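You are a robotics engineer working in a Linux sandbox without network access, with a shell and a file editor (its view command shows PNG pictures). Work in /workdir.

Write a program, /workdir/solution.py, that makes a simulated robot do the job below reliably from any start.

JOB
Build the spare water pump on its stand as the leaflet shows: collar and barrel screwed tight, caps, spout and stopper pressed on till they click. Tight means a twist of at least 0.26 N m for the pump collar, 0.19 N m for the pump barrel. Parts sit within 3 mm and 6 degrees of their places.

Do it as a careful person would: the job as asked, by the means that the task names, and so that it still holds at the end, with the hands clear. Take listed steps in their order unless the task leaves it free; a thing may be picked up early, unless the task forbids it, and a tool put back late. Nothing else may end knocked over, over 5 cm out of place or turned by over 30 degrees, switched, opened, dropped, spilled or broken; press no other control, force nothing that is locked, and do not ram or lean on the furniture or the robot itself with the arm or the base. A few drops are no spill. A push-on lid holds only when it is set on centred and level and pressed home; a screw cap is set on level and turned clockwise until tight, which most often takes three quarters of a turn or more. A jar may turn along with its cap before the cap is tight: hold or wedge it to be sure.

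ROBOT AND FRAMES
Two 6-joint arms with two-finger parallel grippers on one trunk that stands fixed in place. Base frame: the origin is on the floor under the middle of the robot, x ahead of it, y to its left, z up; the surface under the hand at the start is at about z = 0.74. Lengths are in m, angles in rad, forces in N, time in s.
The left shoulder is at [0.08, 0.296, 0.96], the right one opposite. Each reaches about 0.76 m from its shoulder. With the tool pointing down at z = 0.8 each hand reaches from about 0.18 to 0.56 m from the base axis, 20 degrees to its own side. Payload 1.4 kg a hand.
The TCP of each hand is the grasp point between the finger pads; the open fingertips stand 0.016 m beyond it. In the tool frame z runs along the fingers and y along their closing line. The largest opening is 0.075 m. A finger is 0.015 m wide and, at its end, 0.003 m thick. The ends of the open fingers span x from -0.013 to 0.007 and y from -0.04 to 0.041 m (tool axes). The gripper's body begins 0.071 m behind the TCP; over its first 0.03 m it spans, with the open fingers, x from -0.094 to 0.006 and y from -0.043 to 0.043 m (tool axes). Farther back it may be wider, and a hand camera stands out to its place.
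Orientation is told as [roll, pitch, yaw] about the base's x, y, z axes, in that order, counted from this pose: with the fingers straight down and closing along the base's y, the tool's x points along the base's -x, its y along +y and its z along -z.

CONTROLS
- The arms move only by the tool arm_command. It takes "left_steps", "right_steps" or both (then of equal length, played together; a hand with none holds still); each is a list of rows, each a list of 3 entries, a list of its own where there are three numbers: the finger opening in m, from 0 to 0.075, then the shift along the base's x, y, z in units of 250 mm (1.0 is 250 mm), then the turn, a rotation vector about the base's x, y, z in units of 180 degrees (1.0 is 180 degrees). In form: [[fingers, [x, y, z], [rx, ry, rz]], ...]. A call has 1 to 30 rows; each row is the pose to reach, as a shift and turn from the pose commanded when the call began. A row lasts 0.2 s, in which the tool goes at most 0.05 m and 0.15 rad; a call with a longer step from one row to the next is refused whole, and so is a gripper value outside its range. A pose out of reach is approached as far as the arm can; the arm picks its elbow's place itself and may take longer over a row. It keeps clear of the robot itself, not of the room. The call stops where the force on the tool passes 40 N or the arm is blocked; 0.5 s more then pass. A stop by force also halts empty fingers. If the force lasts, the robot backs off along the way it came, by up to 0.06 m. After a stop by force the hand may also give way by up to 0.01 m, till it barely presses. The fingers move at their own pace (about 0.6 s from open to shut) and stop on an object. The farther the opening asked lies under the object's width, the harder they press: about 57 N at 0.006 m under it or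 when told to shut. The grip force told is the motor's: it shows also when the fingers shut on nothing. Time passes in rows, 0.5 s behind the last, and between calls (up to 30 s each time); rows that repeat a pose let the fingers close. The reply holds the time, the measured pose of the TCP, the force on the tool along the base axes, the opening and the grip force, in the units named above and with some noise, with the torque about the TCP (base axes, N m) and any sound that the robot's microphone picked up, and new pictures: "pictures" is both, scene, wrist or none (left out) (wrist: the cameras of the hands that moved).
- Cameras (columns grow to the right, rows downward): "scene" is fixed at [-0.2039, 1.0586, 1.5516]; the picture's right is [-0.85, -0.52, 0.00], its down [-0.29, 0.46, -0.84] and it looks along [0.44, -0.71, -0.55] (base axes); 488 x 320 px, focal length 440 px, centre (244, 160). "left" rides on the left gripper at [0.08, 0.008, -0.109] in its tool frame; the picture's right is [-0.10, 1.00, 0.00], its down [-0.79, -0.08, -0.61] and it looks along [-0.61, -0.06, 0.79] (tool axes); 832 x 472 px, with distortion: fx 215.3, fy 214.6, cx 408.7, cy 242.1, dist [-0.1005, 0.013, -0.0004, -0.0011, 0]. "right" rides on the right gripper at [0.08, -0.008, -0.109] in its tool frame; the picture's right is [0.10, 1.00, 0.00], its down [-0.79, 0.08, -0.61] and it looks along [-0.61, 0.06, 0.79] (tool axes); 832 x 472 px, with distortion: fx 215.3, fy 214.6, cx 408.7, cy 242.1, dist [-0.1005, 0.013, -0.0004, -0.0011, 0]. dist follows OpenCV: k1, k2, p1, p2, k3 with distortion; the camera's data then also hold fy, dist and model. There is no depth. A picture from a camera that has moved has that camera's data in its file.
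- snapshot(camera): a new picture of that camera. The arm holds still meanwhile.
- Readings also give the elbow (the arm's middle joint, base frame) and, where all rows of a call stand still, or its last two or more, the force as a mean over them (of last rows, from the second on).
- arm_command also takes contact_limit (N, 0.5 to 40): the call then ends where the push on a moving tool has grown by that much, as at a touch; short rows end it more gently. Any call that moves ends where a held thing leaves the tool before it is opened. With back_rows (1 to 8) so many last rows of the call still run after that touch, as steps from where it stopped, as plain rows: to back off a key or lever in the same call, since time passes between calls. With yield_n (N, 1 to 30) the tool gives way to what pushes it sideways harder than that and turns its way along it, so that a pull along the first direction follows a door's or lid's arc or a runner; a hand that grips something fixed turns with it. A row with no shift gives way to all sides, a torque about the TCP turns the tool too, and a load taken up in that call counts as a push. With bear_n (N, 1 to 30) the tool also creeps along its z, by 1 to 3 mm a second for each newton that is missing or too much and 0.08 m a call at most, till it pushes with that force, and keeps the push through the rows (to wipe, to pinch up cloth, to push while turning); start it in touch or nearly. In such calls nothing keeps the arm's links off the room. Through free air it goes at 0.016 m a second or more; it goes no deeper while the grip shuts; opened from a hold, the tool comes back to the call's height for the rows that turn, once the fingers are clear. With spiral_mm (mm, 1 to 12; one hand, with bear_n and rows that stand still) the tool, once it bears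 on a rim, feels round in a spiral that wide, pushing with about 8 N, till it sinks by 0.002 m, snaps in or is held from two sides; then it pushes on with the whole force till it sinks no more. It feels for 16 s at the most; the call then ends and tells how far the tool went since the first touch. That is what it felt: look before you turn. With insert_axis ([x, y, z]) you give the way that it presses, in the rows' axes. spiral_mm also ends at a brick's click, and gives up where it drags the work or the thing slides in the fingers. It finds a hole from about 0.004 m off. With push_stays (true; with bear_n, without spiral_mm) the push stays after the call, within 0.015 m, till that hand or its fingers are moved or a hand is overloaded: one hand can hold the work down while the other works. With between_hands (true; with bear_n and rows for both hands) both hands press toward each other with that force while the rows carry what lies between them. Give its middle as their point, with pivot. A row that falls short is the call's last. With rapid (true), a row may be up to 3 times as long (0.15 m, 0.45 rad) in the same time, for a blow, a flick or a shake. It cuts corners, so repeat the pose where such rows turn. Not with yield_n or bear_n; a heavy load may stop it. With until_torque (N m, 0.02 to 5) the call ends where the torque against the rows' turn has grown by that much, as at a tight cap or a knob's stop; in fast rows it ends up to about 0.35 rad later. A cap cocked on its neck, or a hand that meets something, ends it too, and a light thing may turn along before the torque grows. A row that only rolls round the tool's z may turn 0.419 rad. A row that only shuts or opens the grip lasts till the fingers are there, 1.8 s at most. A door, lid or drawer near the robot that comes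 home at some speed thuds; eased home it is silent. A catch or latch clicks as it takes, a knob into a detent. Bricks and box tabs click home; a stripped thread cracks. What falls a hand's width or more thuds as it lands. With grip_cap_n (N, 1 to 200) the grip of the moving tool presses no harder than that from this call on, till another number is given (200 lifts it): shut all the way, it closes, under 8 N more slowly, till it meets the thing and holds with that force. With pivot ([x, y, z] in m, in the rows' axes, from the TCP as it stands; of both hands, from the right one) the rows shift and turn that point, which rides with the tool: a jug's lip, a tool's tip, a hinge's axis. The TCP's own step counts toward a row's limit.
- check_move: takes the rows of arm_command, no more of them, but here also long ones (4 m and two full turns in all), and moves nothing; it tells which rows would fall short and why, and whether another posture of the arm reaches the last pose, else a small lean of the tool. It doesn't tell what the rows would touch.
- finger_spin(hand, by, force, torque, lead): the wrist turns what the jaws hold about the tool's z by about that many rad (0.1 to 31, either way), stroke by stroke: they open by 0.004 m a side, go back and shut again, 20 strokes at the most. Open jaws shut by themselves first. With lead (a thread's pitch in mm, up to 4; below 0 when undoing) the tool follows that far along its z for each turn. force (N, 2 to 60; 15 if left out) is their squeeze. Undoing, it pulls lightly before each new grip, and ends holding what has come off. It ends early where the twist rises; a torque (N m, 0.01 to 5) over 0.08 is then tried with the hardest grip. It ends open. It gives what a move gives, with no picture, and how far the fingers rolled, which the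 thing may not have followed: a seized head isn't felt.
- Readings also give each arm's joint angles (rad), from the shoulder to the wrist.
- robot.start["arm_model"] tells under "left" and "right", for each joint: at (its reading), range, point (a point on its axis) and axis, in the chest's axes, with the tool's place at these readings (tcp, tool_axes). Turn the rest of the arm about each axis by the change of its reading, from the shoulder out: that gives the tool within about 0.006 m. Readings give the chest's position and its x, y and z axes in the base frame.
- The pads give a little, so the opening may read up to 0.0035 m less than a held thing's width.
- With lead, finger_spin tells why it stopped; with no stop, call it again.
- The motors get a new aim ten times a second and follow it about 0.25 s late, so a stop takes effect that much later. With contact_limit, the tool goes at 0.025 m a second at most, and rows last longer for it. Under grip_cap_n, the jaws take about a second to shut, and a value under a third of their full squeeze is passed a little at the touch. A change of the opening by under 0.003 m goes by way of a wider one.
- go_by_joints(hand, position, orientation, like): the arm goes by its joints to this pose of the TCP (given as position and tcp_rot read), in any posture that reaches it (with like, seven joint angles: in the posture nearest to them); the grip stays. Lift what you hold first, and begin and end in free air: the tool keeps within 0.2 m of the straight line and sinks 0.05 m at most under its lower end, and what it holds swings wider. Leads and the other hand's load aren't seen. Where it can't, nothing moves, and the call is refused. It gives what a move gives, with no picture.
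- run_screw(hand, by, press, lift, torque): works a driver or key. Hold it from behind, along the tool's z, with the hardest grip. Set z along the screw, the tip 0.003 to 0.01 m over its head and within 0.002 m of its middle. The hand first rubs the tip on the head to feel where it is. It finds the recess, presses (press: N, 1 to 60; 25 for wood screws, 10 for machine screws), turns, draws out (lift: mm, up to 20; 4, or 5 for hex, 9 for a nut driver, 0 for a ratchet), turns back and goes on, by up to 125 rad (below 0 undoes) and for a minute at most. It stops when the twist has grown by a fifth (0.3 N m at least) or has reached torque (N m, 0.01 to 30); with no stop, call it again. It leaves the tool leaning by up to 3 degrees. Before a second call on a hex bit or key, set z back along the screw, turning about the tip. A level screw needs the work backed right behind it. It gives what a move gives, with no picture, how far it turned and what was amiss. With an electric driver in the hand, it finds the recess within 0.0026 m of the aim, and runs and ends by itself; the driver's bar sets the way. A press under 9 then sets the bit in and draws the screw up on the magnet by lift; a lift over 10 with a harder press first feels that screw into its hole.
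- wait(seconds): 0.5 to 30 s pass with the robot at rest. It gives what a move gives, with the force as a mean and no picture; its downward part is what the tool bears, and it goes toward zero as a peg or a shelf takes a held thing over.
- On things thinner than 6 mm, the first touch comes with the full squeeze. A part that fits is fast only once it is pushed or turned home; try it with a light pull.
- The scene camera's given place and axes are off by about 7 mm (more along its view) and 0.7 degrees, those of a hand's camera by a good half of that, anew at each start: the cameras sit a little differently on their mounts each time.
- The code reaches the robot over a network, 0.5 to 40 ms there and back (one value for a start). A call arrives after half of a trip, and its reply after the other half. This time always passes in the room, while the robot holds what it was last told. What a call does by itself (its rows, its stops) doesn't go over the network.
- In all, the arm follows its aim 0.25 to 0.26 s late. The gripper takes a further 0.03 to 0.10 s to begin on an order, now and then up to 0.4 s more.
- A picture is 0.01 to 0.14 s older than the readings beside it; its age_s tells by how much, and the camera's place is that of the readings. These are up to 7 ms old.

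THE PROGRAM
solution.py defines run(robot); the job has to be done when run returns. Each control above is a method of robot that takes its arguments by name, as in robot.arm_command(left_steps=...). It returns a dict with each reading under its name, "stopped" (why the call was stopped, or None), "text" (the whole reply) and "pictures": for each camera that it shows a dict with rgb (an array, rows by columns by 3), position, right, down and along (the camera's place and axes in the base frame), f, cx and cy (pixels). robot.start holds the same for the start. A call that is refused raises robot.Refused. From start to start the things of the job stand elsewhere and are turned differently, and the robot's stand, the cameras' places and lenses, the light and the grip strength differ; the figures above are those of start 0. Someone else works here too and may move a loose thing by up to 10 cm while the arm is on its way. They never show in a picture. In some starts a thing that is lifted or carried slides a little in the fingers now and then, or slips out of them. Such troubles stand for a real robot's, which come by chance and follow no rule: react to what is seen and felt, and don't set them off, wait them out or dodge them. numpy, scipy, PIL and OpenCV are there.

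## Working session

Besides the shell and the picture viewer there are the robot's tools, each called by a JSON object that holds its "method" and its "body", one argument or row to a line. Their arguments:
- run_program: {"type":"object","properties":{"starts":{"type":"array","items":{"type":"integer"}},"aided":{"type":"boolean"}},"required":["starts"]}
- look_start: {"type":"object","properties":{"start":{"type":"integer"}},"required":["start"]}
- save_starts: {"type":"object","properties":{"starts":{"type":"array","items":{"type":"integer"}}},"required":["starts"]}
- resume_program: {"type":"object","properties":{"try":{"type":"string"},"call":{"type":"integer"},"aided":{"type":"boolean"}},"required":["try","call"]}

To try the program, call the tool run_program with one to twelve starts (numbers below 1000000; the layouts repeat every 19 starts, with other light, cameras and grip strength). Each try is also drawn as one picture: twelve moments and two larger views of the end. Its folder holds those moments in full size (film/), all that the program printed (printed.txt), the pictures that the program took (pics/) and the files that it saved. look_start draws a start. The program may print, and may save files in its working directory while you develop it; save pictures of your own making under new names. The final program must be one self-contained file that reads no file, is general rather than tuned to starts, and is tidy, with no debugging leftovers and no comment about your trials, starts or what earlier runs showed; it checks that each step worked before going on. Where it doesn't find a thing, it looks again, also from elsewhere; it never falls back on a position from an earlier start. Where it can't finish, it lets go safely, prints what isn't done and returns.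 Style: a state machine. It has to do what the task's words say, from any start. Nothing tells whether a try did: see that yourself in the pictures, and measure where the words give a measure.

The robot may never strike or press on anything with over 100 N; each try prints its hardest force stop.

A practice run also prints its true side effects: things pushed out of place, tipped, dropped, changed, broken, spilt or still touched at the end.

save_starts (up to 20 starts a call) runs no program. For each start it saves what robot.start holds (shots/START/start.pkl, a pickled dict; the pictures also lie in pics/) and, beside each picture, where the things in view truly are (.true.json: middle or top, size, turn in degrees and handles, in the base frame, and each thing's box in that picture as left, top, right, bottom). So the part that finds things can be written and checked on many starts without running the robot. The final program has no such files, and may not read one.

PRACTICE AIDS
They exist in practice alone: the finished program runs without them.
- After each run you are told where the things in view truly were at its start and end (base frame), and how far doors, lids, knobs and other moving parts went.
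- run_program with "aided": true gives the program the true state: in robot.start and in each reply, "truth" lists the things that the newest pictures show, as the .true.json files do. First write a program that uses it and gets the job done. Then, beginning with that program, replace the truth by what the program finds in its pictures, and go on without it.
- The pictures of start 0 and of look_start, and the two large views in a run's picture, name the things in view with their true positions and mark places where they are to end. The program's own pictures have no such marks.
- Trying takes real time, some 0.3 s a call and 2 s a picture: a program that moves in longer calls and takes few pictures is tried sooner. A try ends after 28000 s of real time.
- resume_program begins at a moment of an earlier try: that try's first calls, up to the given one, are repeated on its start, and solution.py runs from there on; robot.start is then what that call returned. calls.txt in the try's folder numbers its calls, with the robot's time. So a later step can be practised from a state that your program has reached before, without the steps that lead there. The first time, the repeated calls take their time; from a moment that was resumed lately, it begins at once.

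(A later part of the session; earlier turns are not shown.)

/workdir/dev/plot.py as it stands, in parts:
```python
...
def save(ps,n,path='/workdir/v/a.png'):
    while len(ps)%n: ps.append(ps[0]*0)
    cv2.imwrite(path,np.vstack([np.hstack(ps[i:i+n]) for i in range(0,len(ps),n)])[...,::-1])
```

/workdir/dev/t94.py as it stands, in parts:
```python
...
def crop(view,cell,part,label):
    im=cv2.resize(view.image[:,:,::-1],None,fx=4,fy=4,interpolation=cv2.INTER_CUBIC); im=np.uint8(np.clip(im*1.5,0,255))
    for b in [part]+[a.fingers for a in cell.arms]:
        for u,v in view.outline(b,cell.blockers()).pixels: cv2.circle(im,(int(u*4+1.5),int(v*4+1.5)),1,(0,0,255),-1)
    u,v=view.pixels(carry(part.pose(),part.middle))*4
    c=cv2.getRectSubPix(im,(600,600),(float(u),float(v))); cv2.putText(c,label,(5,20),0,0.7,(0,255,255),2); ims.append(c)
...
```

View /workdir/runs/046_start136/film.png

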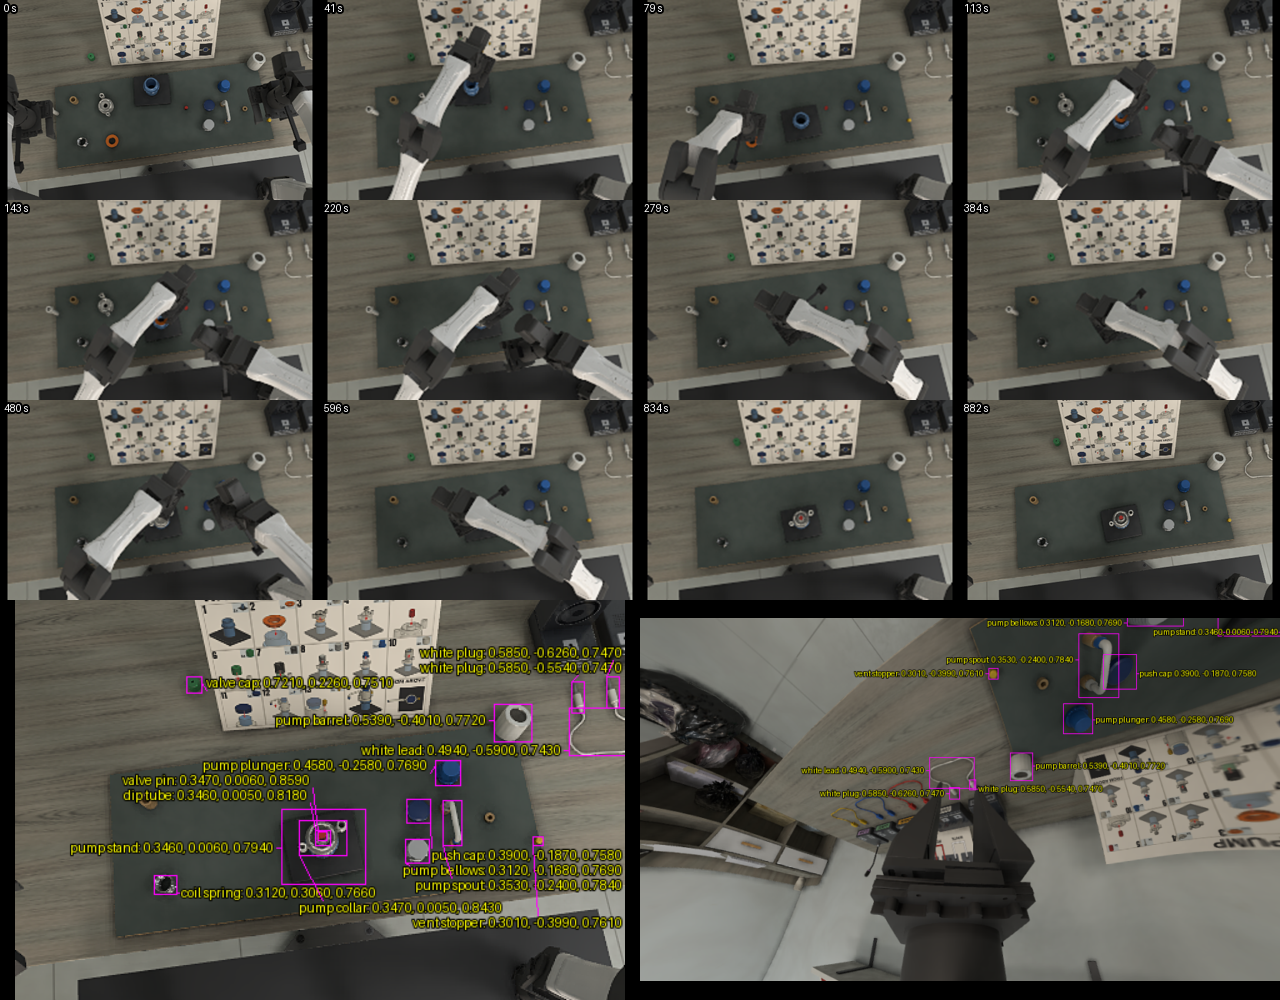

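View /workdir/runs/046_start146/film.png

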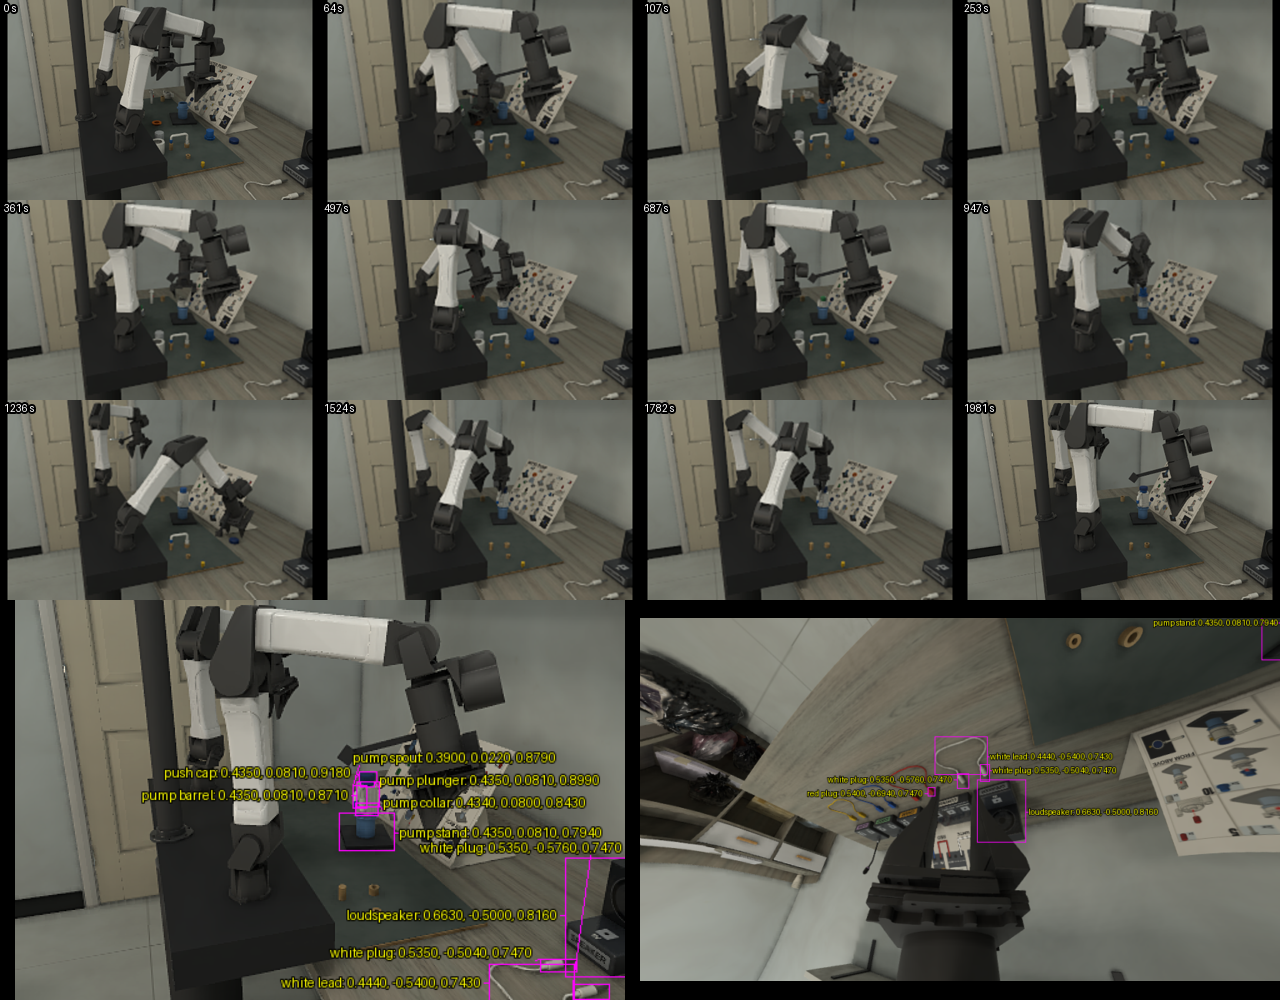

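```bash
cd /workdir; ls runs/046_start146 runs/046_start146/film; cat src/60_plan.py
```

```text
runs/046_start146:
calls.txt
film
film.png
pics
printed.txt
solution.py

runs/046_start146/film:
00_0s.png
01_64s.png
02_107s.png
03_253s.png
04_361s.png
05_497s.png
06_687s.png
07_947s.png
08_1236s.png
09_1524s.png
10_1782s.png
11_1981s.png


# ---------------------------------------------------------------- keeping clear

class Shape:
    """The hand at an opening, and what it holds, as convex pieces in the tool's frame."""

    def __init__(self, gap, held=None):
        blocks = finger_solids(gap) + hand_solids(gap)
        if held:
            blocks.append(Block(carry(held.local, np.vstack([solid.hull for solid in held.solids])) / MM))
        planes = [np.unique(block.planes.round(6), axis=0) for block in blocks]
        self.planes = np.array([np.resize(piece, (max(map(len, planes)), 4)) for piece in planes])
        self.corners = np.vstack([block.hull for block in blocks])

    @staticmethod
    @functools.lru_cache(64)
    def empty(gap):
        return Shape(gap)

    def distances(self, points):
        """How far points are from the nearest piece, at the least; negative inside it."""
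        return (self.planes[..., :3] @ points.T + self.planes[..., 3:]).max(1).min(0)


class Scene:
    """What one arm must keep clear of, as points. Each asks for some room and would like some more.

    The clouds in `close` are worked on and so may be come near; those in `more` count like any other thing.
    Large things, whose edges are known less well, get extra room unless the work is cramped."""

    TIGHT, WIDE, FAR = (0.3 * MM, 3 * MM), (3 * MM, 9 * MM), (12 * MM, 12 * MM)
    LINK, HIGHEST = 0.05, BOARD_TOP + 0.088    # the radius of the arm's links; the top of the tallest loose part
    DECK = grid(0.165 - np.r_[0:0.1:0.02, 0.1:0.25:0.04], np.arange(-0.47, 0.48, 0.01), 0.858).reshape(-1, 3)
    MAST = np.linspace((-0.04, 0, 0.86), (-0.04, 0, 1.4), 19)
    FENCE = np.vstack([np.linspace((*a, z), (*b, z), count) for z in np.arange(0, 0.18, 0.02)
                       for x, y in [(NEIGHBOUR[0], NEIGHBOUR[1] + 0.3 * z)]
                       for a, b, count in (((-0.7, 0.42), (x, 0.42), 60), ((x, 0.42), (x, y), 12),
                                           ((x, y), (0.7, y), 12))])
    RIM = BOARD[0].skin(3 * MM)[(abs(BOARD[0].skin(3 * MM)[:, :2]) > BOARD_SIZE - MM).any(1)]

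    def __init__(self, cell, arm, without=(), close=(), more=()):
        self.arm, board, other = arm, cell.board.pose(), cell.other(arm)
        self.to_board = inverse(board)
        clouds = [(points, self.TIGHT) for points in (*close, carry(board, self.RIM))]
        clouds += [(points, self.WIDE) for points in more]
        broader, berth = (1.05, self.WIDE) if cell.cramped else (1.2, self.FAR)
        for body in cell.things():
            if body is cell.leaflet:
                clouds.append((carry(body.pose(), body.skin * [broader, 1, 1]), (7 * MM, 9 * MM)))
            elif body not in without and body is not arm.held:
                clouds.append((carry(body.pose(), body.skin), self.WIDE))
        columns = [each.kinematics.base * [1, 1, 0] + z * UP for each in cell.arms for z in np.arange(0.86, 1.02, 0.03)]
        limbs = np.vstack([columns, self.MAST, other.kinematics.links(other.joints(), 1)])
        clouds += [(self.DECK, berth), (carry(board, self.FENCE), berth),
                   (carry(other.pose(), hand_skin(round(other.gap, 2))), self.FAR), (limbs, (self.LINK + 0.01, 0.015))]
        self.points = np.vstack([points for points, _ in clouds])
        self.asked, self.liked = np.vstack([np.tile(room, (len(points), 1)) for points, room in clouds]).T
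        self.tree = cKDTree(self.points)

    def room(self, tool, shape, joints, enough=1.0):
        """The clearance of the arm: 0 is the least that will do and 1 is ample."""
        local, reach = carry(inverse(tool), self.points), self.asked + enough * self.liked
        near = (np.maximum(shape.corners.min(0) - local, local - shape.corners.max(0)).max(1) < reach).nonzero()[0]
        corners = carry(self.to_board @ tool, shape.corners)
        floor = np.where((abs(corners[:, :2]) < BOARD_SIZE).all(1), 0, TABLE - BOARD_TOP)
        gaps, nearest = self.tree.query(self.arm.kinematics.links(joints, 2), distance_upper_bound=0.16)
        nearest = nearest[gaps < 1]
        return min(((shape.distances(local[near]) - self.asked[near]) / self.liked[near]).min(initial=enough),
                   ((gaps[gaps < 1] - self.LINK - self.asked[nearest]) / self.liked[nearest]).min(initial=enough),
                   ((corners[:, 2] - floor).min() - self.TIGHT[0]) / self.TIGHT[1])


class Transit:
    """A way through free air, in straight stretches of the joints, above all that may stand on the bench."""

    def __init__(self, cell, arm):
        self.arm, self.scene = arm, Scene(cell, arm)
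        self.shape = Shape(min(max(arm.gap, arm.opening), Arm.OPEN), arm.held)

    def probe(self, joints):
        """Where the hand is at these joint angles, its clearance, and its height over loose parts."""
        tool = self.arm.error.correct(self.arm.kinematics.forward(joints))[0]
        lowest = carry(tool, self.shape.corners)[:, 2].min()
        return tool, np.array([self.scene.room(tool, self.shape, joints, 5), (lowest - Scene.HIGHEST) / 0.012])

    def length(self, a, b):
        tools = [self.arm.kinematics.forward(q) for q in np.linspace(a, b, 4)]
        return sum(self.apart(*pair) for pair in zip(tools, tools[1:]))

    @staticmethod
    def apart(A, B):
        return np.linalg.norm(A[:3, 3] - B[:3, 3]) + 0.08 * np.linalg.norm(A[:3, :3] - B[:3, :3])

    def stretch(self, a, b, ends, care):
        """Joint angles along a stretch, closer together near things; None if it comes too near."""
        length, done, path = self.length(a, b) + 1e-6, 0, []
        while True:
            tool, room = self.probe(a + (b - a) * done)
            wanted = np.min([spare - 0.25 + care * self.apart(tool, end) * np.array([25, 40])
                             for end, spare in ends], axis=0)
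            if (room < np.minimum(wanted, [1.8 * care - 0.3, 1])).any():
                return None
            path.append(a + (b - a) * done)
            if done == 1:
                return path[1:]
            done = min(1, done + np.interp(room[0], (0, 5), (0.007, 0.04)) / length)

    def stops(self, joints, tool):
        """Postures that lead away from an end: raised, leant back, swung, drawn in, and moved aside."""
        drawn = np.r_[joints[0], self.arm.home[1:5], joints[5]]
        asides = [(0, 0, 0.04), (0, 0, 0.09), (0.04, 0, 0.02), (-0.04, 0, 0.02), (0, 0.04, 0.02), (0, -0.04, 0.02)]
        return ([self.arm.joints_for(shift(*aside) @ tool) for aside in asides]
                + [joints - [base, lean, 0, 0, 0, 0] for base, lean in ((0, 0.12), (0, 0.3), (0.1, 0.1), (-0.1, 0.1))]
                + [drawn, (joints + drawn) / 2, drawn + [0, -0.55, 0.2, 0.1, 0, 0]])

    def path(self, goal, cares=(1, 0.4, 0.2, 0.03)):
        """The shortest chain of clear stretches, tried with less and less care; None if there is none."""
        nodes = [self.arm.joints(), self.arm.joints_for(goal)]
        ends = [self.probe(joints) for joints in nodes]
        nodes += [stop for joints, (tool, _) in zip(nodes, ends) for stop in self.stops(joints, tool)
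                  if self.arm.kinematics.room(stop) > 0.03] + [self.arm.home]
        for care in cares:
            queue, paths = [(0, 0, 0, 0)], {}
            while queue and 1 not in paths:
                _, done, node, parent = heapq.heappop(queue)
                if node in paths:
                    continue
                stretch = self.stretch(nodes[parent], nodes[node], ends, care) if node else []
                if stretch is not None:
                    paths[node] = paths.get(parent, []) + stretch
                    for onward in set(range(len(nodes))) - set(paths):
                        total = done + self.length(nodes[node], nodes[onward]) + 0.03
                        heapq.heappush(queue, (total + self.length(nodes[onward], nodes[1]), total, onward, node))
            if 1 in paths:
                return paths[1]
        return None

    def go(self, path):
        """Follow a path, and note the height at which the hand is free of what lies under its end."""
        aims = [self.arm.ahead(self.arm.kinematics.forward(joints)) for joints in path]
        self.arm.free = None
        self.arm.go(aims + aims[-1:])
        self.arm.free = self.arm.read[2, 3]


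# ---------------------------------------------------------------- planning

SPINS = [pose(turn(k * 15 * DEG * UP)) for k in range(24)]
PITCHES = (0, 12, 24, 36, 44, 52, 65, 80, 100, 115, 130, 155, 180, -15, -27, -50, -65, -100, -125)
Option = namedtuple("Option", "cost tool")
Hold = namedtuple("Hold", "cost tool width")


@functools.lru_cache(None)
def holds(part):
    """Ways to hold a part: poses of the tool in its frame. For a round part one direction stands for all."""
    step, found = STEPS[part.name], []
    usual = Grip(step.grip * UP, step.width, part.name in LEDGED, [0] if part.round else range(0, 360, 15), 0)
    by_foot = usual._replace(point=(2 * part.middle[2] - step.grip) * UP)
    for grip, pitch in itertools.product([usual, by_foot, *OTHER_GRIPS.get(part.name, ())], PITCHES):
        if grip is by_foot and abs(pitch) < 90:
            continue
        if grip.ledged and -45 < pitch < -20:    # the fingers' slanted backs would land on the ledge
            continue
        depth = PAD + 2.5 * MM * (abs(pitch) > 45 and grip.width < 0.025)
        higher = 0.07 * MM * min(abs(pitch), 40) * (grip.ledged and abs(pitch) < 60)
        for angle in grip.angles:
            tool = pose(hand_axes(angle * DEG, -pitch * DEG), grip.point + higher * UP) @ shift(z=-depth)
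            back = UP if abs(pitch) < 90 else -tool[:3, 2]
            skins = [carry(inverse(tool), part.skin - height * back) for height in (0, 0.01, 0.02, 0.03)]
            if (-0.2 * MM < Shape.empty(grip.width).distances(skins[0]).min() < (1.5 if grip is by_foot else 5) * MM
                    and Shape.empty(grip.width + 0.012).distances(np.vstack(skins)).min() > 2.5 * MM):
                found.append(Hold(abs(pitch - 5) / 50 + 0.3 * (pitch < 0) + grip.price, tool, grip.width))
    return found


class Stance(namedtuple("Stance", "cost arm hold site spin opening")):
    """How an arm takes or leaves a part at a site."""

    def target(self):
        return self.site.pose() @ self.spin

    def tool(self):
        return self.target() @ (inverse(self.arm.held.local) if self.arm.held else self.hold.tool)

    def gate(self):
        """Where the move through free air ends."""
        return pose(t=self.site.way) @ self.tool()


def cost(option):
    return option.cost


def strain(kinematics, joints):
    """The cost of a posture: infinite if it's out of reach, small with a straight wrist."""
    room = kinematics.room(joints)
    if room < 0.04:
        return np.inf
    return (1 - ramp(room, 0.03, 0.3)) ** 2 + 0.2 * (joints[4] - np.pi / 2) ** 2 + 0.05 * joints[5] ** 2


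class Site:
    """A place where a part is taken or left, in any of some spins, which have their prices.

    `pose` tells where it is as now believed; the hand comes and goes along `way`."""

    OPENINGS = ((0.018, 0), (0.012, 0.15), (0.008, 0.4), (0.005, 1.0))    # beyond the part's width, and their prices

    def __init__(self, cell, part, pose, way, prices=None, close=None, seat=False, more=()):
        self.part, self.pose, self.way, self.seat, self.rated = part, pose, way, seat, {}
        self.prices = np.zeros(len(SPINS) if part.round else 1) if prices is None else prices
        without = [part] + (cell.pump() if close else [])
        self.scenes = {arm: Scene(cell, arm, without, [*(close or ()), *more]) for arm in cell.arms}
        self.screens = [cell.platform] + [cell.parts[name] for name in ("barrel", "push cap")
                                          if seat and part.name in SOCKETS]

    def rate(self, arm, tool, width):
        """The cost of having the tool there, shut to a width, and the opening to come with."""
        tools = [tool, lifted(tool, self.way[2] / 2), pose(t=self.way) @ tool]
        if tool[2, 2] > -0.1 or arm.kinematics.room(arm.kinematics.joints(tool)) < -0.15:
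            return np.inf, 0
        joints = np.linspace(arm.joints_for(tools[0]), arm.joints_for(tools[2]), 3)
        price = max(strain(arm.kinematics, q) for q in joints[::2])
        scene, options = self.scenes[arm], [(np.inf, 0)]
        shut = scene.room(tool, Shape.empty(width), joints[0]) if price < np.inf else 0
        if shut <= 0:
            return np.inf, 0
        unseen = hidden(carry(tools[1], arm.mount[:3, 3]), carry(self.pose(), [0.008 * UP]), self.screens)[0]
        price += 1.5 * unseen + 3 * self.seat * (1 - shut) ** 2
        for extra, surcharge in self.OPENINGS:
            opening, room = min(Arm.OPEN, width + extra), 1
            if price + surcharge >= min(options)[0]:
                break
            for T, q in zip(tools, joints):
                room = min(room, scene.room(T, Shape.empty(opening), q)) if room > 0 else room
            options.append((price + surcharge + 2 * (1 - room) ** 2 if room > 0 else np.inf, opening))
        return min(options)

    def rating(self, arm, place, hold):
        """The rate for a hold on the part at a place; each is worked out only once."""
        tool = place @ hold.tool
        key = arm, np.rint(tool * 1e4).astype(int).tobytes()
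        if key not in self.rated:
            self.rated[key] = self.rate(arm, tool, hold.width)
        return self.rated[key]

    def stance(self, arm, hold):
        """The best of the part's spins for an arm with a given hold."""
        place, best = self.pose(), Stance(np.inf, arm, hold, self, None, 0)
        for spin, price in zip(SPINS, self.prices):
            if price < best.cost:
                rating, opening = self.rating(arm, place @ spin, hold)
                best = min(best, Stance(price + rating, arm, hold, self, spin, opening), key=cost)
        return best


Leg = namedtuple("Leg", "cost start end")
Stroke = namedtuple("Stroke", "cost stance sweep")


class Planner:
    """Chooses arms, holds, places to put things down, and places to look from."""

    RELAY = 2.5    # the cost of putting a part down and taking it anew
    NEAR = 0.405    # within this distance of its base an arm can screw from above
    SPOTS = grid(np.arange(-0.39, 0.4, 0.015), np.arange(-0.135, 0.14, 0.015)).reshape(-1, 3)

    def __init__(self, cell):
        self.cell, self.spurned = cell, Counter()

    def reaches(self, points):
        """How far points of the board are from each arm's base."""
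        points = carry(self.cell.board.pose(), points)
        return np.stack([np.linalg.norm((points - arm.kinematics.base)[..., :2], axis=-1) for arm in self.cell.arms])

    def pump_skin(self, without):
        return [carry(part.pose(), part.skin) for part in self.cell.pump() if part is not without]

    def source(self, part, more=()):
        """The site at which the part is now."""
        top = carry(part.pose(), part.skin)[:, 2].max() - carry(part.pose(), STEPS[part.name].grip * UP)[2]
        if part.parent is self.cell.stand:
            top = max(top, STEPS[part.name].mouth - part.local[2, 3] - 0.01)
        return Site(self.cell, part, part.pose, (top + 0.028) * UP,
                    close=self.pump_skin(part) if part.parent is self.cell.stand else None, more=more)

    def seat(self, part, prices=None, collar=None):
        """The site of the part's place on the pump; given a pose of the collar's axes, on the pump as it will be."""
        cell, step = self.cell, STEPS[part.name]

        def place():
            if collar is None:
                return lifted(cell.seat(part), step.early)
            return lifted(collar @ SOCKETS[part.name], step.seat - SOCKETS[part.name][2, 3])

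        close = self.pump_skin(part) if collar is None else [
            carry(lifted(collar, STEPS[name].seat), cell.parts[name].skin) for name in ("collar", "barrel", "push cap")]
        way = (step.mouth - step.seat - step.early + 0.022) * UP
        if part.name in SOCKETS:
            way = way + 0.012 * place()[:3, :3] @ unit(SOCKETS[part.name][:3, 3] * [1, 1, 0])
        return Site(cell, part, place, way, prices, close, seat=True)

    def spin_prices(self):
        """What it will cost to fit the spout and the stopper, for each spin of the collar."""
        stand, costs = self.cell.stand.pose(), np.zeros(len(SPINS))
        for part in map(self.cell.parts.get, SOCKETS):
            starts = self.starts(part) if part.known else self.anyhow(part)
            if part.round:
                starts += [start._replace(cost=start.cost + self.RELAY) for start in self.anyhow(part)]
            costs += np.repeat([min(self.direct(starts, [self.seat(part, collar=stand @ spin)]).cost, 10)
                                for spin in SPINS[::2]], 2)
        costs = np.array([np.roll(costs, k) for k in (0, 1, -1)])
        return (costs.max(0) + costs.mean(0)) / 2

    def anyhow(self, part):
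        """Each hold with each arm, wherever the part is; those that were tried before cost more."""
        return [Stance(hold.cost + 0.5 * self.spurned[arm, id(hold)], arm, hold, None, None, 0)
                for arm in self.cell.arms for hold in holds(part)]

    def starts(self, part, site=None):
        """The ways to take the part where it is, or at a site; if it's held, the way that it is held."""
        held = [Stance(0, arm, Hold(0, inverse(part.local), arm.width), None, None, 0)
                for arm in self.cell.arms if arm.held is part]
        if held and not site:
            return held
        site = site or self.source(part)
        stances = [(site.stance(way.arm, way.hold), way.cost) for way in self.anyhow(part)]
        return [stance._replace(cost=stance.cost + price) for stance, price in stances if stance.cost < np.inf]

    @staticmethod
    def direct(starts, sites):
        """The cheapest way from any of the starts to any of the sites, without letting go."""
        best = Leg(np.inf, None, None)
        for start in sorted(starts, key=cost):
            for site in sites if start.cost < best.cost else ():
                end = site.stance(start.arm, start.hold)
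                best = min(best, Leg(start.cost + end.cost, start, end), key=cost)
        return best

    def spots(self, part, rest, avoid, count):
        """Free places for a part to rest on, well within reach of the arms and outside a polygon."""
        cell, size = self.cell, np.linalg.norm(carry(rest, part.skin)[:, :2], axis=1).max()
        taken = np.vstack([carry(body.local, body.skin) for body in cell.loose() + [cell.holders] if body is not part])
        free = cKDTree(taken[:, :2]).query(self.SPOTS[:, :2])[0] - size
        floors = cell.floor(self.SPOTS[:, None] + (size + 0.008) * RING)
        near, far = np.sort(self.reaches(self.SPOTS), axis=0)
        costs = (20 * np.maximum(far - 0.46, 0) + 3 * (1 - ramp(free, 0.012, 0.07)) ** 2
                 + 10 * np.maximum(0.3 - near, 0)
                 + 3 * ramp(np.linalg.norm(self.SPOTS - cell.stand.local[:3, 3], axis=1), 0.19, 0.11))
        costs[(free < 0.012) | (np.ptp(floors, axis=1) > 0) | (near > 0.5)
              | (carry(cell.board.pose(), self.SPOTS)[:, 0] < 0.235)] = np.inf
        if avoid is not None:
            costs[outside(avoid, self.SPOTS) < size + 0.03] = np.inf
        places = []
        while len(places) < count and costs.min() < np.inf:
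            places.append(pose(t=self.SPOTS[costs.argmin()] + floors[costs.argmin(), 0] * UP))
            costs[np.linalg.norm(self.SPOTS - places[-1][:3, 3], axis=1) < 0.07] = np.inf
        return places

    def spot(self, part, place):
        return Site(self.cell, part, lambda: self.cell.board.pose() @ place, 0.035 * UP)

    def stopovers(self, part, avoid=None):
        """Lists of sites to put a part down at: first upright ones, then those where it lies on its side."""
        for rest in (rest for rest in part.rests if rest[2, 2] > -0.8):
            upright = rest is part.rests[0]
            places = [SPOUT_HOLDER] if upright and part.name == "spout" else [
                place @ spin @ rest for place in self.spots(part, rest, avoid, 6 if upright else 3)
                for spin in (SPINS[:1] if upright and part.round else SPINS[::3])]
            yield [self.spot(part, place) for place in places]

    def route(self, part, prices=None):
        """The first leg of the part's way to its seat: straight there, or to where it is taken anew."""
        starts, seat = self.starts(part), self.seat(part, prices)
        best = self.direct(starts, [seat])
        if not starts or best.cost <= self.RELAY + 1.2:
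            return best
        for sites in self.stopovers(part):
            for site in sites:
                leg = self.direct(starts, [site])
                if leg.cost + self.RELAY < best.cost:
                    onward = self.direct(self.starts(part, site), [seat])
                    best = min(best, leg._replace(cost=leg.cost + self.RELAY + onward.cost), key=cost)
            if best.cost < np.inf:
                break
        return best

    def aside(self, part, avoid=None):
        """A leg that takes the part to any free place."""
        starts = self.starts(part)
        legs = (self.direct(starts, sites) for sites in self.stopovers(part, avoid))
        return next((leg for leg in legs if leg.end), Leg(np.inf, None, None))

    def hemmed(self, parts):
        """Those of the parts that will be hard to take once the ones before them are on the pump."""
        cell = self.cell
        for k, part in enumerate(parts[1:], 1):
            near = np.hypot(*(part.place() - cell.stand.place())[:2]) < 0.25
            if near and part in cell.loose() and part.name != "spout":
                grown = [carry(cell.seat(earlier) @ shift(*aside), earlier.skin[::3]) for earlier in parts[:k]
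                         for aside in 5 * MM * np.vstack([np.eye(3), -np.eye(2, 3)])]
                if min(map(cost, self.starts(part, self.source(part, grown))), default=np.inf) > 2.5:
                    yield part

    def workable(self):
        """Whether an arm can screw on the stand where it is, and reach both sockets."""
        return self.reaches(self.cell.stand.local[:3, 3]).min() < self.NEAR + 0.025 and self.spin_prices().min() < 8

    def lane(self, place):
        """The polygon that the stand's plate sweeps on its way to a place."""
        corners = self.cell.stand.solids[1].hull
        return ConvexHull(np.vstack([carry(T, corners) for T in (self.cell.stand.local, place)])[:, :2]).equations

    def berths(self):
        """Places for the stand within good reach, best first, with the parts that are in the way."""
        cell, stand, options = self.cell, self.cell.stand, []
        near, far = np.sort(self.reaches(self.SPOTS), axis=0)
        skins = {body: carry(body.local, body.skin[::5]) for body in cell.loose() + [cell.holders] if body is not stand}
        handy = (near < self.NEAR) & (near > 0.31)
        for point, reach in zip(self.SPOTS[handy], far[handy]):
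            place = pose(stand.local[:3, :3], point)
            lane = self.lane(place)
            blockers = [body for body, skin in skins.items() if outside(lane, skin).min() < 0.012
                        or np.linalg.norm((skin - point)[:, :2], axis=1).min() < 0.075]
            if ((abs(carry(place, stand.solids[1].hull)[:, :2]) < BOARD_SIZE - 5 * MM).all()
                    and not {cell.holders, cell.parts["spout"]} & set(blockers)):
                price = len(blockers) + 5 * np.linalg.norm(point - stand.local[:3, 3]) + 6 * reach
                options.append((price, place, blockers))
        return [option[1:] for option in sorted(options, key=lambda option: option[0])]

    def shove(self, place):
        """A leg that slides the stand to a place without turning it."""
        stand = self.cell.stand
        return self.direct(self.starts(stand), [self.spot(stand, place)])

    @staticmethod
    def rise(part):
        """How far the open hand must rise before it turns back around a screwed part."""
        return 0.0 * UP if part.round else 0.034 * UP

    def stroke(self, part):
        """Where to grip a part from above so that it can be turned clockwise as far as possible."""
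        def level():
            return self.cell.stand.pose() @ pose(turn(heading(part.local[:, 0]) * UP), part.local[:3, 3])

        site, turning = (Site(self.cell, part, level, way, close=self.pump_skin(part))
                         for way in (0.034 * UP, self.rise(part)))
        upright, options = [hold for hold in holds(part) if hold.tool[2, 2] < -0.999 and hold.cost < 1], []
        for arm, hold, spin in itertools.product(self.cell.arms, upright, SPINS if part.round else SPINS[:1]):
            (rating, opening), steps = site.rating(arm, level() @ spin, hold), 0
            if rating == np.inf:
                continue
            while steps < 12 and turning.rating(arm, level() @ spin @ SPINS[-steps - 1], hold)[0] < np.inf:
                steps += 1
            if steps > 2:
                options.append(Stroke(rating - steps + 20 * np.linalg.norm(arm.tool.place() - part.place()),
                                      Stance(0, arm, hold, site, spin, opening), steps * 15 * DEG))
        if not options:
            raise Setback(f"no arm can turn the {part.name}")
        return min(options, key=cost)

    def lookouts(self, arm, point, avoid, partner):
        """Poses from which an arm sees a point well, across the line of sight from `partner`; the best come first."""
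        cell, other = self.cell, self.cell.other(arm)
        across, options = heading(partner - point), []
        for bearing, distance, height, (aside, dip) in itertools.product(
                np.arange(24) * 15 * DEG, (0.22, 0.27, 0.33, 0.4), np.array([15, 28, 45]) * DEG,
                ((0, 70), (-0.65, 70), (0.65, 70), (-0.65, 48), (0.65, 48))):
            axes = hand_axes(bearing + np.pi + aside, height - dip * DEG)
            eye = point + distance * turn(bearing * UP) @ [np.cos(height), 0, np.sin(height)]
            tool = pose(axes, eye - axes @ arm.mount[:3, 3])
            joints = arm.kinematics.joints(tool)
            price = (strain(arm.kinematics, joints) + 0.6 * abs(joints - arm.home)[0] + 12 * distance + height
                     + 2.2 * np.cos(bearing - across) ** 2 + 0.3 * abs(aside))
            if price < np.inf:
                options.append(Option(price, tool))
        scene, shape, found = Scene(cell, arm, more=avoid), Shape.empty(round(max(arm.gap, Arm.NARROW), 3)), []
        around = point + 0.012 * np.vstack([np.eye(3), -np.eye(3)])
        blockers = [body for body in cell.things() if body is not other.held]
        blockers += [cell.platform, other.fingers, other.hand]
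        for price, tool in sorted(options, key=cost):
            joints, eye = arm.joints_for(tool), carry(tool, arm.mount[:3, 3])
            if (arm.kinematics.room(joints) > 0.05 and carry(tool, shape.corners)[:, 2].min() > Scene.HIGHEST + 0.02
                    and scene.room(tool, shape, joints, 2.5) >= 2.5):
                found.append(Option(price + 6 * hidden(eye, around + 0.03 * unit(eye - point), blockers).mean(), tool))
            if len(found) > 8 and sorted(found, key=cost)[8].cost < price:
                break
        return [option.tool for option in sorted(found, key=cost)]


def outside(polygon, points):
    """How far points lie outside a convex polygon, seen from above."""
    return (points[:, :2] @ polygon[:, :2].T + polygon[:, 2]).max(1)
```

```bash
cd /workdir; for r in 142 146; do ls runs/046_start$r/pics/*.png | tail -3; done; python - <<'EOF'
import glob
from PIL import Image
ims=[]
for r in (142,146):
    f=sorted(glob.glob(f'/workdir/runs/046_start{r}/pics/*.png'))[-2:]
    ims+= [Image.open(x).convert('RGB').crop((216,30,616,380)).resize((600,525),Image.LANCZOS) for x in f]
W=Image.new('RGB',(1200,1050))
for i,m in enumerate(ims): W.paste(m,((i%2)*600,(i//2)*525))
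W.save('/tmp/ends46.png')
EOF
grep -n -i "refus\|farther" runs/046_start146/calls.txt | head; sed -n '555,575p' runs/046_start146/calls.txt | cut -c1-200; for r in runs/046_*; do echo $r $(grep -c "snap" $r/calls.txt); done | head -3
```

```text
runs/046_start142/pics/668_left.png
runs/046_start142/pics/678_left.png
runs/046_start142/pics/679_right.png
runs/046_start146/pics/827_left.png
runs/046_start146/pics/836_left.png
runs/046_start146/pics/837_right.png
555 1450.5 s arm_command
556 1455.3 s arm_command
557 1455.4 s snapshot
558 1459.6 s arm_command
559 1462.4 s arm_command
560 1463.5 s arm_command
561 1464.7 s arm_command
562 1467.0 s arm_command
563 1467.0 s snapshot
564 1470.3 s arm_command
565 1473.8 s arm_command
566 1473.8 s snapshot
567 1477.2 s arm_command
568 1481.9 s arm_command
569 1483.5 s arm_command
570 1486.4 s arm_command
571 1486.5 s snapshot
572 1490.4 s arm_command
573 1490.5 s snapshot
574 1494.4 s arm_command
575 1494.5 s snapshot
runs/046_start136 106
runs/046_start137 148
runs/046_start138 129
```

View /tmp/ends46.png

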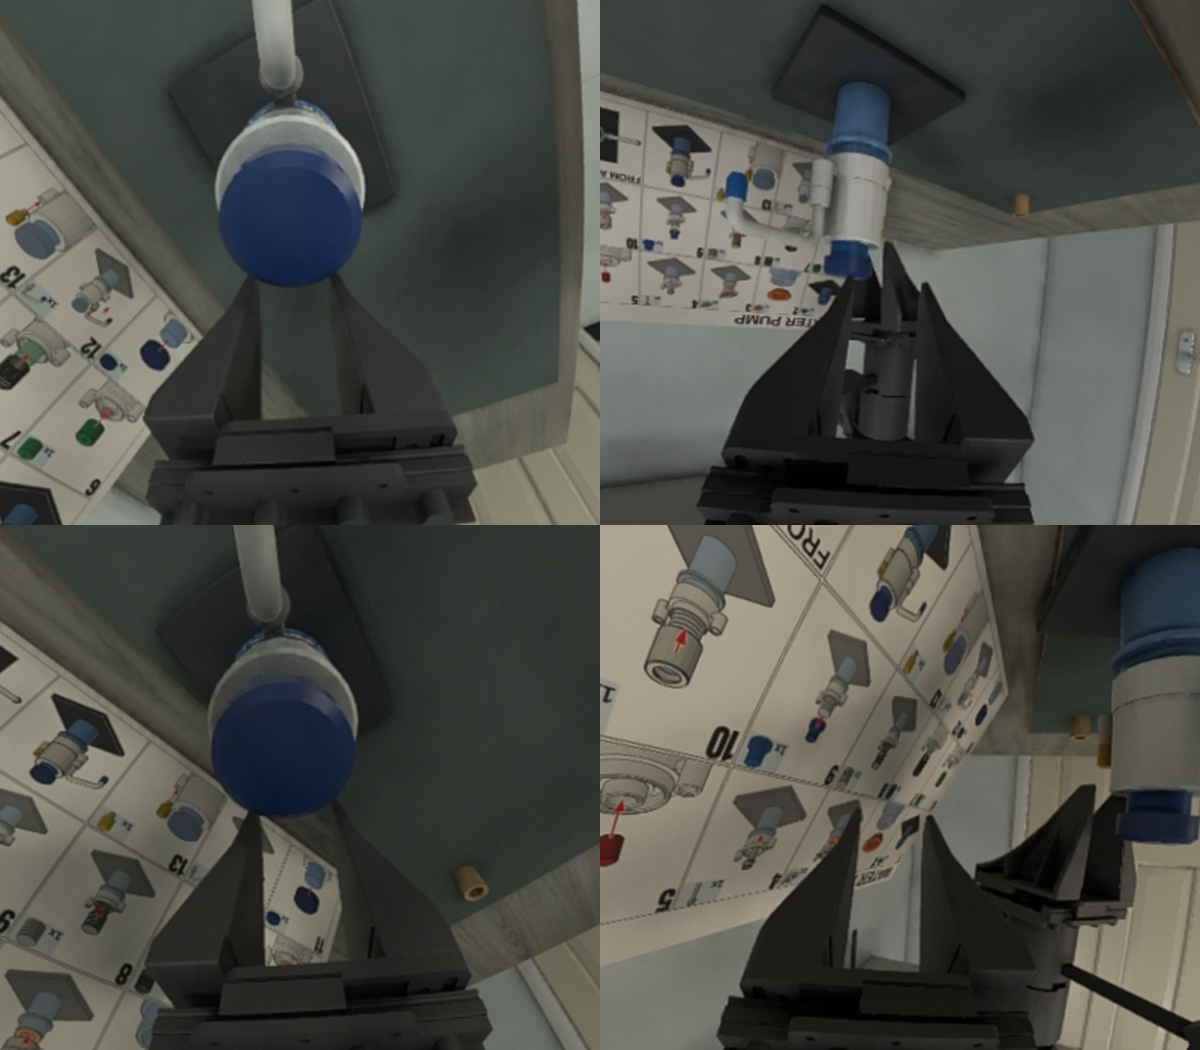

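```bash
cd /workdir; cat dev/dry.py; cat src/40_arm.py | head -80; ls runs/046_start136/pics | tail -30 | tr '\n' ' '
```

```text
from t30 import *
class Sim:
    class Refused(Exception): pass
    def __init__(s,start): s.start=start; s.n=0; s.rows=0; s.pics=0; s.turned=Counter(); s.width={}
    def arm_command(s,**kw):
        side='left' if 'left_steps' in kw else 'right'; rows=kw[side+'_steps']; cell=s.job.cell; arm=cell.arms[side=='right']; s.n+=1; s.rows+=len(rows)
        assert 1<=len(rows)<=30
        prev=arm.aim; text=''; stopped=None
        for f,t,r in rows:
            T=pose(turn(np.array(r)*np.pi)@arm.aim[:3,:3],arm.aim[:3,3]+np.array(t)*0.25)
            assert np.linalg.norm((T-prev)[:3,3])<0.05 and np.linalg.norm(rotvec(T[:3,:3]@prev[:3,:3].T))<0.15
            if arm.kinematics.room(arm.kinematics.joints(T))<-0.03: text='out of reach'; print('   OOR',arm.kinematics.joints(T)); T=prev; break
            if 'until_torque' in kw:
                p=s.job.todo[0]
                if s.turned[p]>4*np.pi: stopped='torque'; T=prev; break
                s.turned[p]+=np.linalg.norm(rotvec(T[:3,:3]@prev[:3,:3].T))
            prev=T
        if arm.held:
            p=arm.held; st=STEPS[p.name]
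            if p is not cell.stand:
                true=arm.error.correct(T)[0]@arm.tool.local@p.local; D=inverse(cell.seat(p))@true
                if np.hypot(*D[:2,3])<0.005 and D[2,3]<st.early:
                    T=lifted(T,st.early-D[2,3]); text+='snap' if st.joint=='pressed' else ''
        R=T[:3,:3]@np.diag([-1.,1,-1]); rpy=[np.arctan2(R[2,1],R[2,2]),-np.arcsin(R[2,0]),np.arctan2(R[1,0],R[0,0])]
        gap=f if f>0 else s.width[side]-0.001
        return {**cell.readings,side+'_position':T[:3,3],side+'_tcp_rot':rpy,side+'_finger_gap':gap,'text':text,'stopped':stopped}
def dry(n):
    cell=quick(n,Sim); R=cell.robot
    for a in cell.arms:
        T=a.read; Q=T[:3,:3]@np.diag([-1.,1,-1]); cell.readings[a.side+'_position']=T[:3,3]; cell.readings[a.side+'_tcp_rot']=[np.arctan2(Q[2,1],Q[2,2]),-np.arcsin(Q[2,0]),np.arctan2(Q[1,0],Q[0,0])]
    cell.belief.spread*=0; cell.belief.spread+=np.eye(len(cell.belief.spread))*1e-12
    job=Job.__new__(Job); Cell_=Cell; globals_=Job.__init__.__globals__; globals_['Cell']=lambda r:cell; job.__init__(R); globals_['Cell']=Cell_; R.job=job
    def see(arm,focus=(),view=None): R.pics+=1; return {b:0.8 for b in focus}
    cell.see=see; cell.inspect=lambda a,f=(),l=0:see(a,f); cell.find_spin=cell.examine=lambda a,p:see(a,[p]); job.survey=job.plan; job.PATIENCE=9; log=[]
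    co=job.close_on
    def close_on(st): R.width[st.arm.side]=st.hold.width; co(st)
    job.close_on=close_on
    def wrapd(name,f):
        g=getattr(job,name)
        def h(*a,**k): f(*a,**k); return g(*a,**k)
        setattr(job,name,h)
    wrapd('take',lambda st:log.append('%s:%s%d/%d(%.1f)'%(st.site.part.name[:5]+('' if st.hold.width==STEPS[st.site.part.name].width else '*%d'%(1000*st.hold.width)),st.arm.side[0].upper(),pitch(st.hold),(st.opening-st.hold.width)*1000+.5,st.cost)))
    wrapd('set_down',lambda:log.append('v'))
    wrapd('fit',lambda:log.append('>%.1f'%job.leg.end.cost))
    wrapd('slide',lambda:log.append('SLIDE%.0f'%(1000*np.linalg.norm(job.leg.end.target()[:3,3]-cell.stand.place()))))
    lo=job.planner.lookouts
    def lookout(arm,p,av,e):
        return lo(arm,p,av)
    wa=job.watch
    def watch(arm,p,av,e): wa(arm,p,av,e); d=arm.camera.place()-p; log.append('o%d/%d'%(100*np.linalg.norm(d),abs(wrap(heading(d)-heading(e-p)))/DEG))
    job.watch=watch
    globals_['print']=lambda *a: None if 'in place' in str(a[0]) else log.append(' '.join(map(str,a)))
    t=time.time(); job.run(); del globals_['print']
    print(n,' '.join(log),'| strokes',[job.strokes[cell.parts[k]] for k in('collar','barrel')],'calls',R.n,'rows',R.rows,'pics',R.pics,'t %.0f'%(time.time()-t),flush=True)
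if __name__=='__main__':
    for n in map(int,sys.argv[1:]): dry(n)


# ---------------------------------------------------------------- arms

class Kinematics:
    """Closed-form kinematics of one arm. Joints: base, shoulder, elbow, wrist pitch, wrist yaw, roll."""

    UPPER, FORE, CRANK, WRIST, HAND, OFFSET = 0.264, 0.2523, 0.2402, 0.0741, 0.166, 0.044

    def __init__(self, model, chest):
        self.sign = -model["axis"][0][2]
        self.base = np.array([*model["point"][0][:2], model["point"][1][2]]) + chest
        self.low, self.high = np.delete(np.array(model["range"]), 2, 0).T
        self.low[2] = self.CRANK + 0.3

    def plane(self, base_angle):
        a = -self.sign * base_angle
        out, side = np.array([np.cos(a), np.sin(a), 0]), np.array([-np.sin(a), np.cos(a), 0])
        return side, lambda lean: np.sin(lean) * out + np.cos(lean) * UP

    def chain(self, q):
        """A point on each joint's axis, the axes, and the pose of the tool."""
        side, way = self.plane(q[0])
        shoulder = self.base + 0.02 * way(np.pi / 2)
        elbow = shoulder + self.UPPER * way(q[1])
        wrist = elbow + self.FORE * way(q[1] + q[2] - self.CRANK)
        lean, yaw = q[1] + q[2] + q[3], self.sign * (q[4] - np.pi / 2)
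        knuckle = wrist + self.WRIST * way(lean)
        z = way(lean) * np.cos(yaw) + side * np.sin(yaw)
        x = turn(-self.sign * q[5] * z) @ way(lean + np.pi / 2)
        tool = pose(np.column_stack([x, np.cross(z, x), z]), knuckle + self.HAND * z + self.OFFSET * x)
        axes = [-self.sign * UP, side, side, side, -self.sign * way(lean + np.pi / 2), -self.sign * z]
        return np.array([self.base, shoulder, elbow, wrist, knuckle, knuckle]), np.array(axes), tool

    def forward(self, q):
        return self.chain(q)[2]

    def links(self, q, first):
        """Points along the arm from one joint to the last, and in the motor that stands out from the wrist."""
        points, axes, _ = self.chain(q)
        motor = points[4] + 0.06 * self.sign * axes[4] + 0.1 * (points[3] - points[4])
        return np.vstack([np.linspace(a, b, 7) for a, b in zip(points[first:4], points[first + 1:])] + [motor])

    def joints(self, T):
        """Joint angles for a pose of the tool; beyond its reach the elbow bends the wrong way."""
        x, z = T[:3, 0], T[:3, 2]
        knuckle = T[:3, 3] - self.HAND * z - self.OFFSET * x - self.base
        base = -self.sign * heading(knuckle)
        side, way = self.plane(base)
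        lean = np.arctan2(z @ way(np.pi / 2), z[2]) % (2 * np.pi)
        wrist = knuckle - self.WRIST * way(lean)
        out, up = wrist @ way(np.pi / 2) - 0.02, wrist[2]
        cosine = max((out ** 2 + up ** 2 - self.UPPER ** 2 - self.FORE ** 2) / (2 * self.UPPER * self.FORE), -1)
        bend = np.arccos(cosine) if cosine < 1 else 4 * (1 - cosine)
        shoulder = np.arctan2(out, up) - np.arctan2(self.FORE * np.sin(bend), self.UPPER + self.FORE * np.cos(bend))
        front = way(lean + np.pi / 2)
        return np.array([base, shoulder, bend + self.CRANK, lean - shoulder - bend - self.CRANK,
                         np.pi / 2 + self.sign * np.arcsin(np.clip(z @ side, -1, 1)),
                         -self.sign * np.arctan2(x @ np.cross(z, front), x @ front)])

    def room(self, q):
        """How far the nearest joint is from its end; negative if it is past it."""
        return min((q - self.low).min(), (self.high - q).min())

    def within_reach(self, T):
        q = self.joints(T)
        return T if self.room(q) > 0.005 else self.forward(np.clip(q, self.low + 0.005, self.high - 0.005))


class ArmError:
    """Where the tool truly is for given readings: a skewed mount, joint offsets and sag, all learned."""

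    SIGMA = np.array([0.01] * 3 + [0.025] * 2 + [0.02, 0.025, 0.025, 0.05, 0.05, 0.04] + [0.001, 0.002, 0.005, 0.02])
    MASSES = (1.5, 1.0, 0.5, 0.9)

    def __init__(self, belief, kinematics):
        self.kinematics, self.values = kinematics, np.zeros(len(self.SIGMA))
        self.read = self.cached = None
        belief.add(self, self.SIGMA)

361_right.json 361_right.png 363_left.json 363_left.png 365_left.json 365_left.png 367_left.json 367_left.png 369_right.json 369_right.png 372_left.json 372_left.png 375_right.json 375_right.png 379_right.json 379_right.png 381_right.json 381_right.png 383_left.json 383_left.png 385_left.json 385_left.png 387_left.json 387_left.png 389_right.json 389_right.png 392_left.json 392_left.png 395_right.json 395_right.png 
```

```bash
cd /workdir; cat dev/t30.py | head -40; python - <<'EOF'
from PIL import Image
a=Image.open('/workdir/runs/046_start136/pics/392_left.png').convert('RGB'); b=Image.open('/workdir/runs/046_start136/pics/385_left.png').convert('RGB')
W=Image.new('RGB',(832,944)); W.paste(a,(0,0)); W.paste(b,(0,472)); W.save('/tmp/v136.png')
EOF
grep -n "LEAFLET" src/20_parts.py; sed -n '/^class Step\|^Step\|^STEPS/,/^}/p' src/20_parts.py | head -30
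```

```text
from lab import *
def quick(n,robot=None):
    st=pickle.load(open(f'/workdir/ck/stock{n}.pkl','rb'))
    cell=Cell(robot(st['start']) if robot else Fake(st['start'])); cell.board.local=st['board']; cell.leaflet.local=st['leaflet']; cell.leaflet.known=cell.holders.known=True
    for k,T in st['parts'].items(): cell.parts[k].local=T; cell.parts[k].known=True
    for a,v in zip(cell.arms,st['err']):
        a.error.values=v; a.moved_to(a.kinematics.forward(a.home)); a.aim=a.read
    return cell
def pitch(h): h=getattr(h,"tool",h); return round(float(np.degrees(np.arcsin(np.clip(-h[2,0],-1,1)))))
def desc(leg): return 'NONE' if leg.cost==np.inf else '%s%d%s %.1f'%(leg.start.arm.side[0].upper(),pitch(leg.start.hold),'' if leg.end.site.seat else '>',leg.cost)
if __name__=='__main__':
  for n in map(int,sys.argv[1:]):
    cell=quick(n); P=Planner(cell); t=time.time()
    if n==0: print({k:(len(holds(p)),sorted({pitch(h.tool) for h in holds(p)})) for k,p in cell.parts.items()}, time.time()-t)
    t=time.time(); pr=P.spin_prices(cell.stand.pose())
    print(n,P.reaches(cell.stand.local[:3,3]).round(2),pr[::2].round(1),'t %.1f'%(time.time()-t),flush=True)
64:LEAFLET = [Block([(x, y, z) for x in (-210.5, 210.5) for y, z in ((-96.3, 4), (54.8, 265.4), (96.3, 4))], spacing=2.5)]
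class Step(namedtuple("Step", "name joint host seat mouth grip width early slack")):
    """One step of the leaflet. Heights are those of the part's foot over the stand's foot.

    The part goes onto its `host`, touches the pump first at `mouth` and ends at `seat`. The pads take it
    `grip` over its foot, where it is `width` wide, and let it go `early` over its seat. Within `slack` of
    that height it is past every ledge that could hold it up."""


STEPS = {name: Step(name, joint, host, *np.array(sizes) * MM) for name, joint, host, *sizes in (
    ("stand", "stood", None, 0, 0, 81, 48.2, 0, 0),
    ("seal", "laid", "stand", 82, 90, 12, 47.4, 4, 2.5),
    ("collar", "screwed", "stand", 77, 93, 12, 57, 6, 5),
    ("tube", "laid", "collar", 27, 96.4, 82, 21.2, 0, 7),
    ("pin", "laid", "tube", 101, 110.5, 15, 13, 3, 4),
    ("valve cap", "pressed", "tube", 101, 119, 17, 26.8, 0, 6),
    ("spring", "laid", "valve cap", 97, 124, 29, 32.6, 0, 8),
    ("bellows", "laid", "collar", 97, 131.3, 31, 40.2, 0, 6),
    ("plunger", "laid", "bellows", 130, 136.7, 31, 33.6, 0, 4),
    ("barrel", "screwed", "collar", 97, 170, 38, 55.2, 6, 2.4),
    ("push cap", "pressed", "plunger", 160, 170, 9, 43, 0, 6),
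    ("spout", "pressed", "collar", 98, 110.6, 41, 10.2, 0, 7),
    ("stopper", "pressed", "collar", 102, 110, 19, 13.6, 0, 5))}
SOCKETS = {"spout": SPOUT_SOCKET, "stopper": VENT_SOCKET}
LEDGED = ("tube", "stopper")    # these have a ledge close under the fingertips
PLAIN = ("pin", "spring", "bellows")    # the outline of these is the same end for end
LEAD = 3 * MM    # how far the screwed parts go down in one turn
PAD = 11 * MM    # how far beyond the TCP the pads take a part


class Grip(namedtuple("Grip", "point width ledged angles price")):
```

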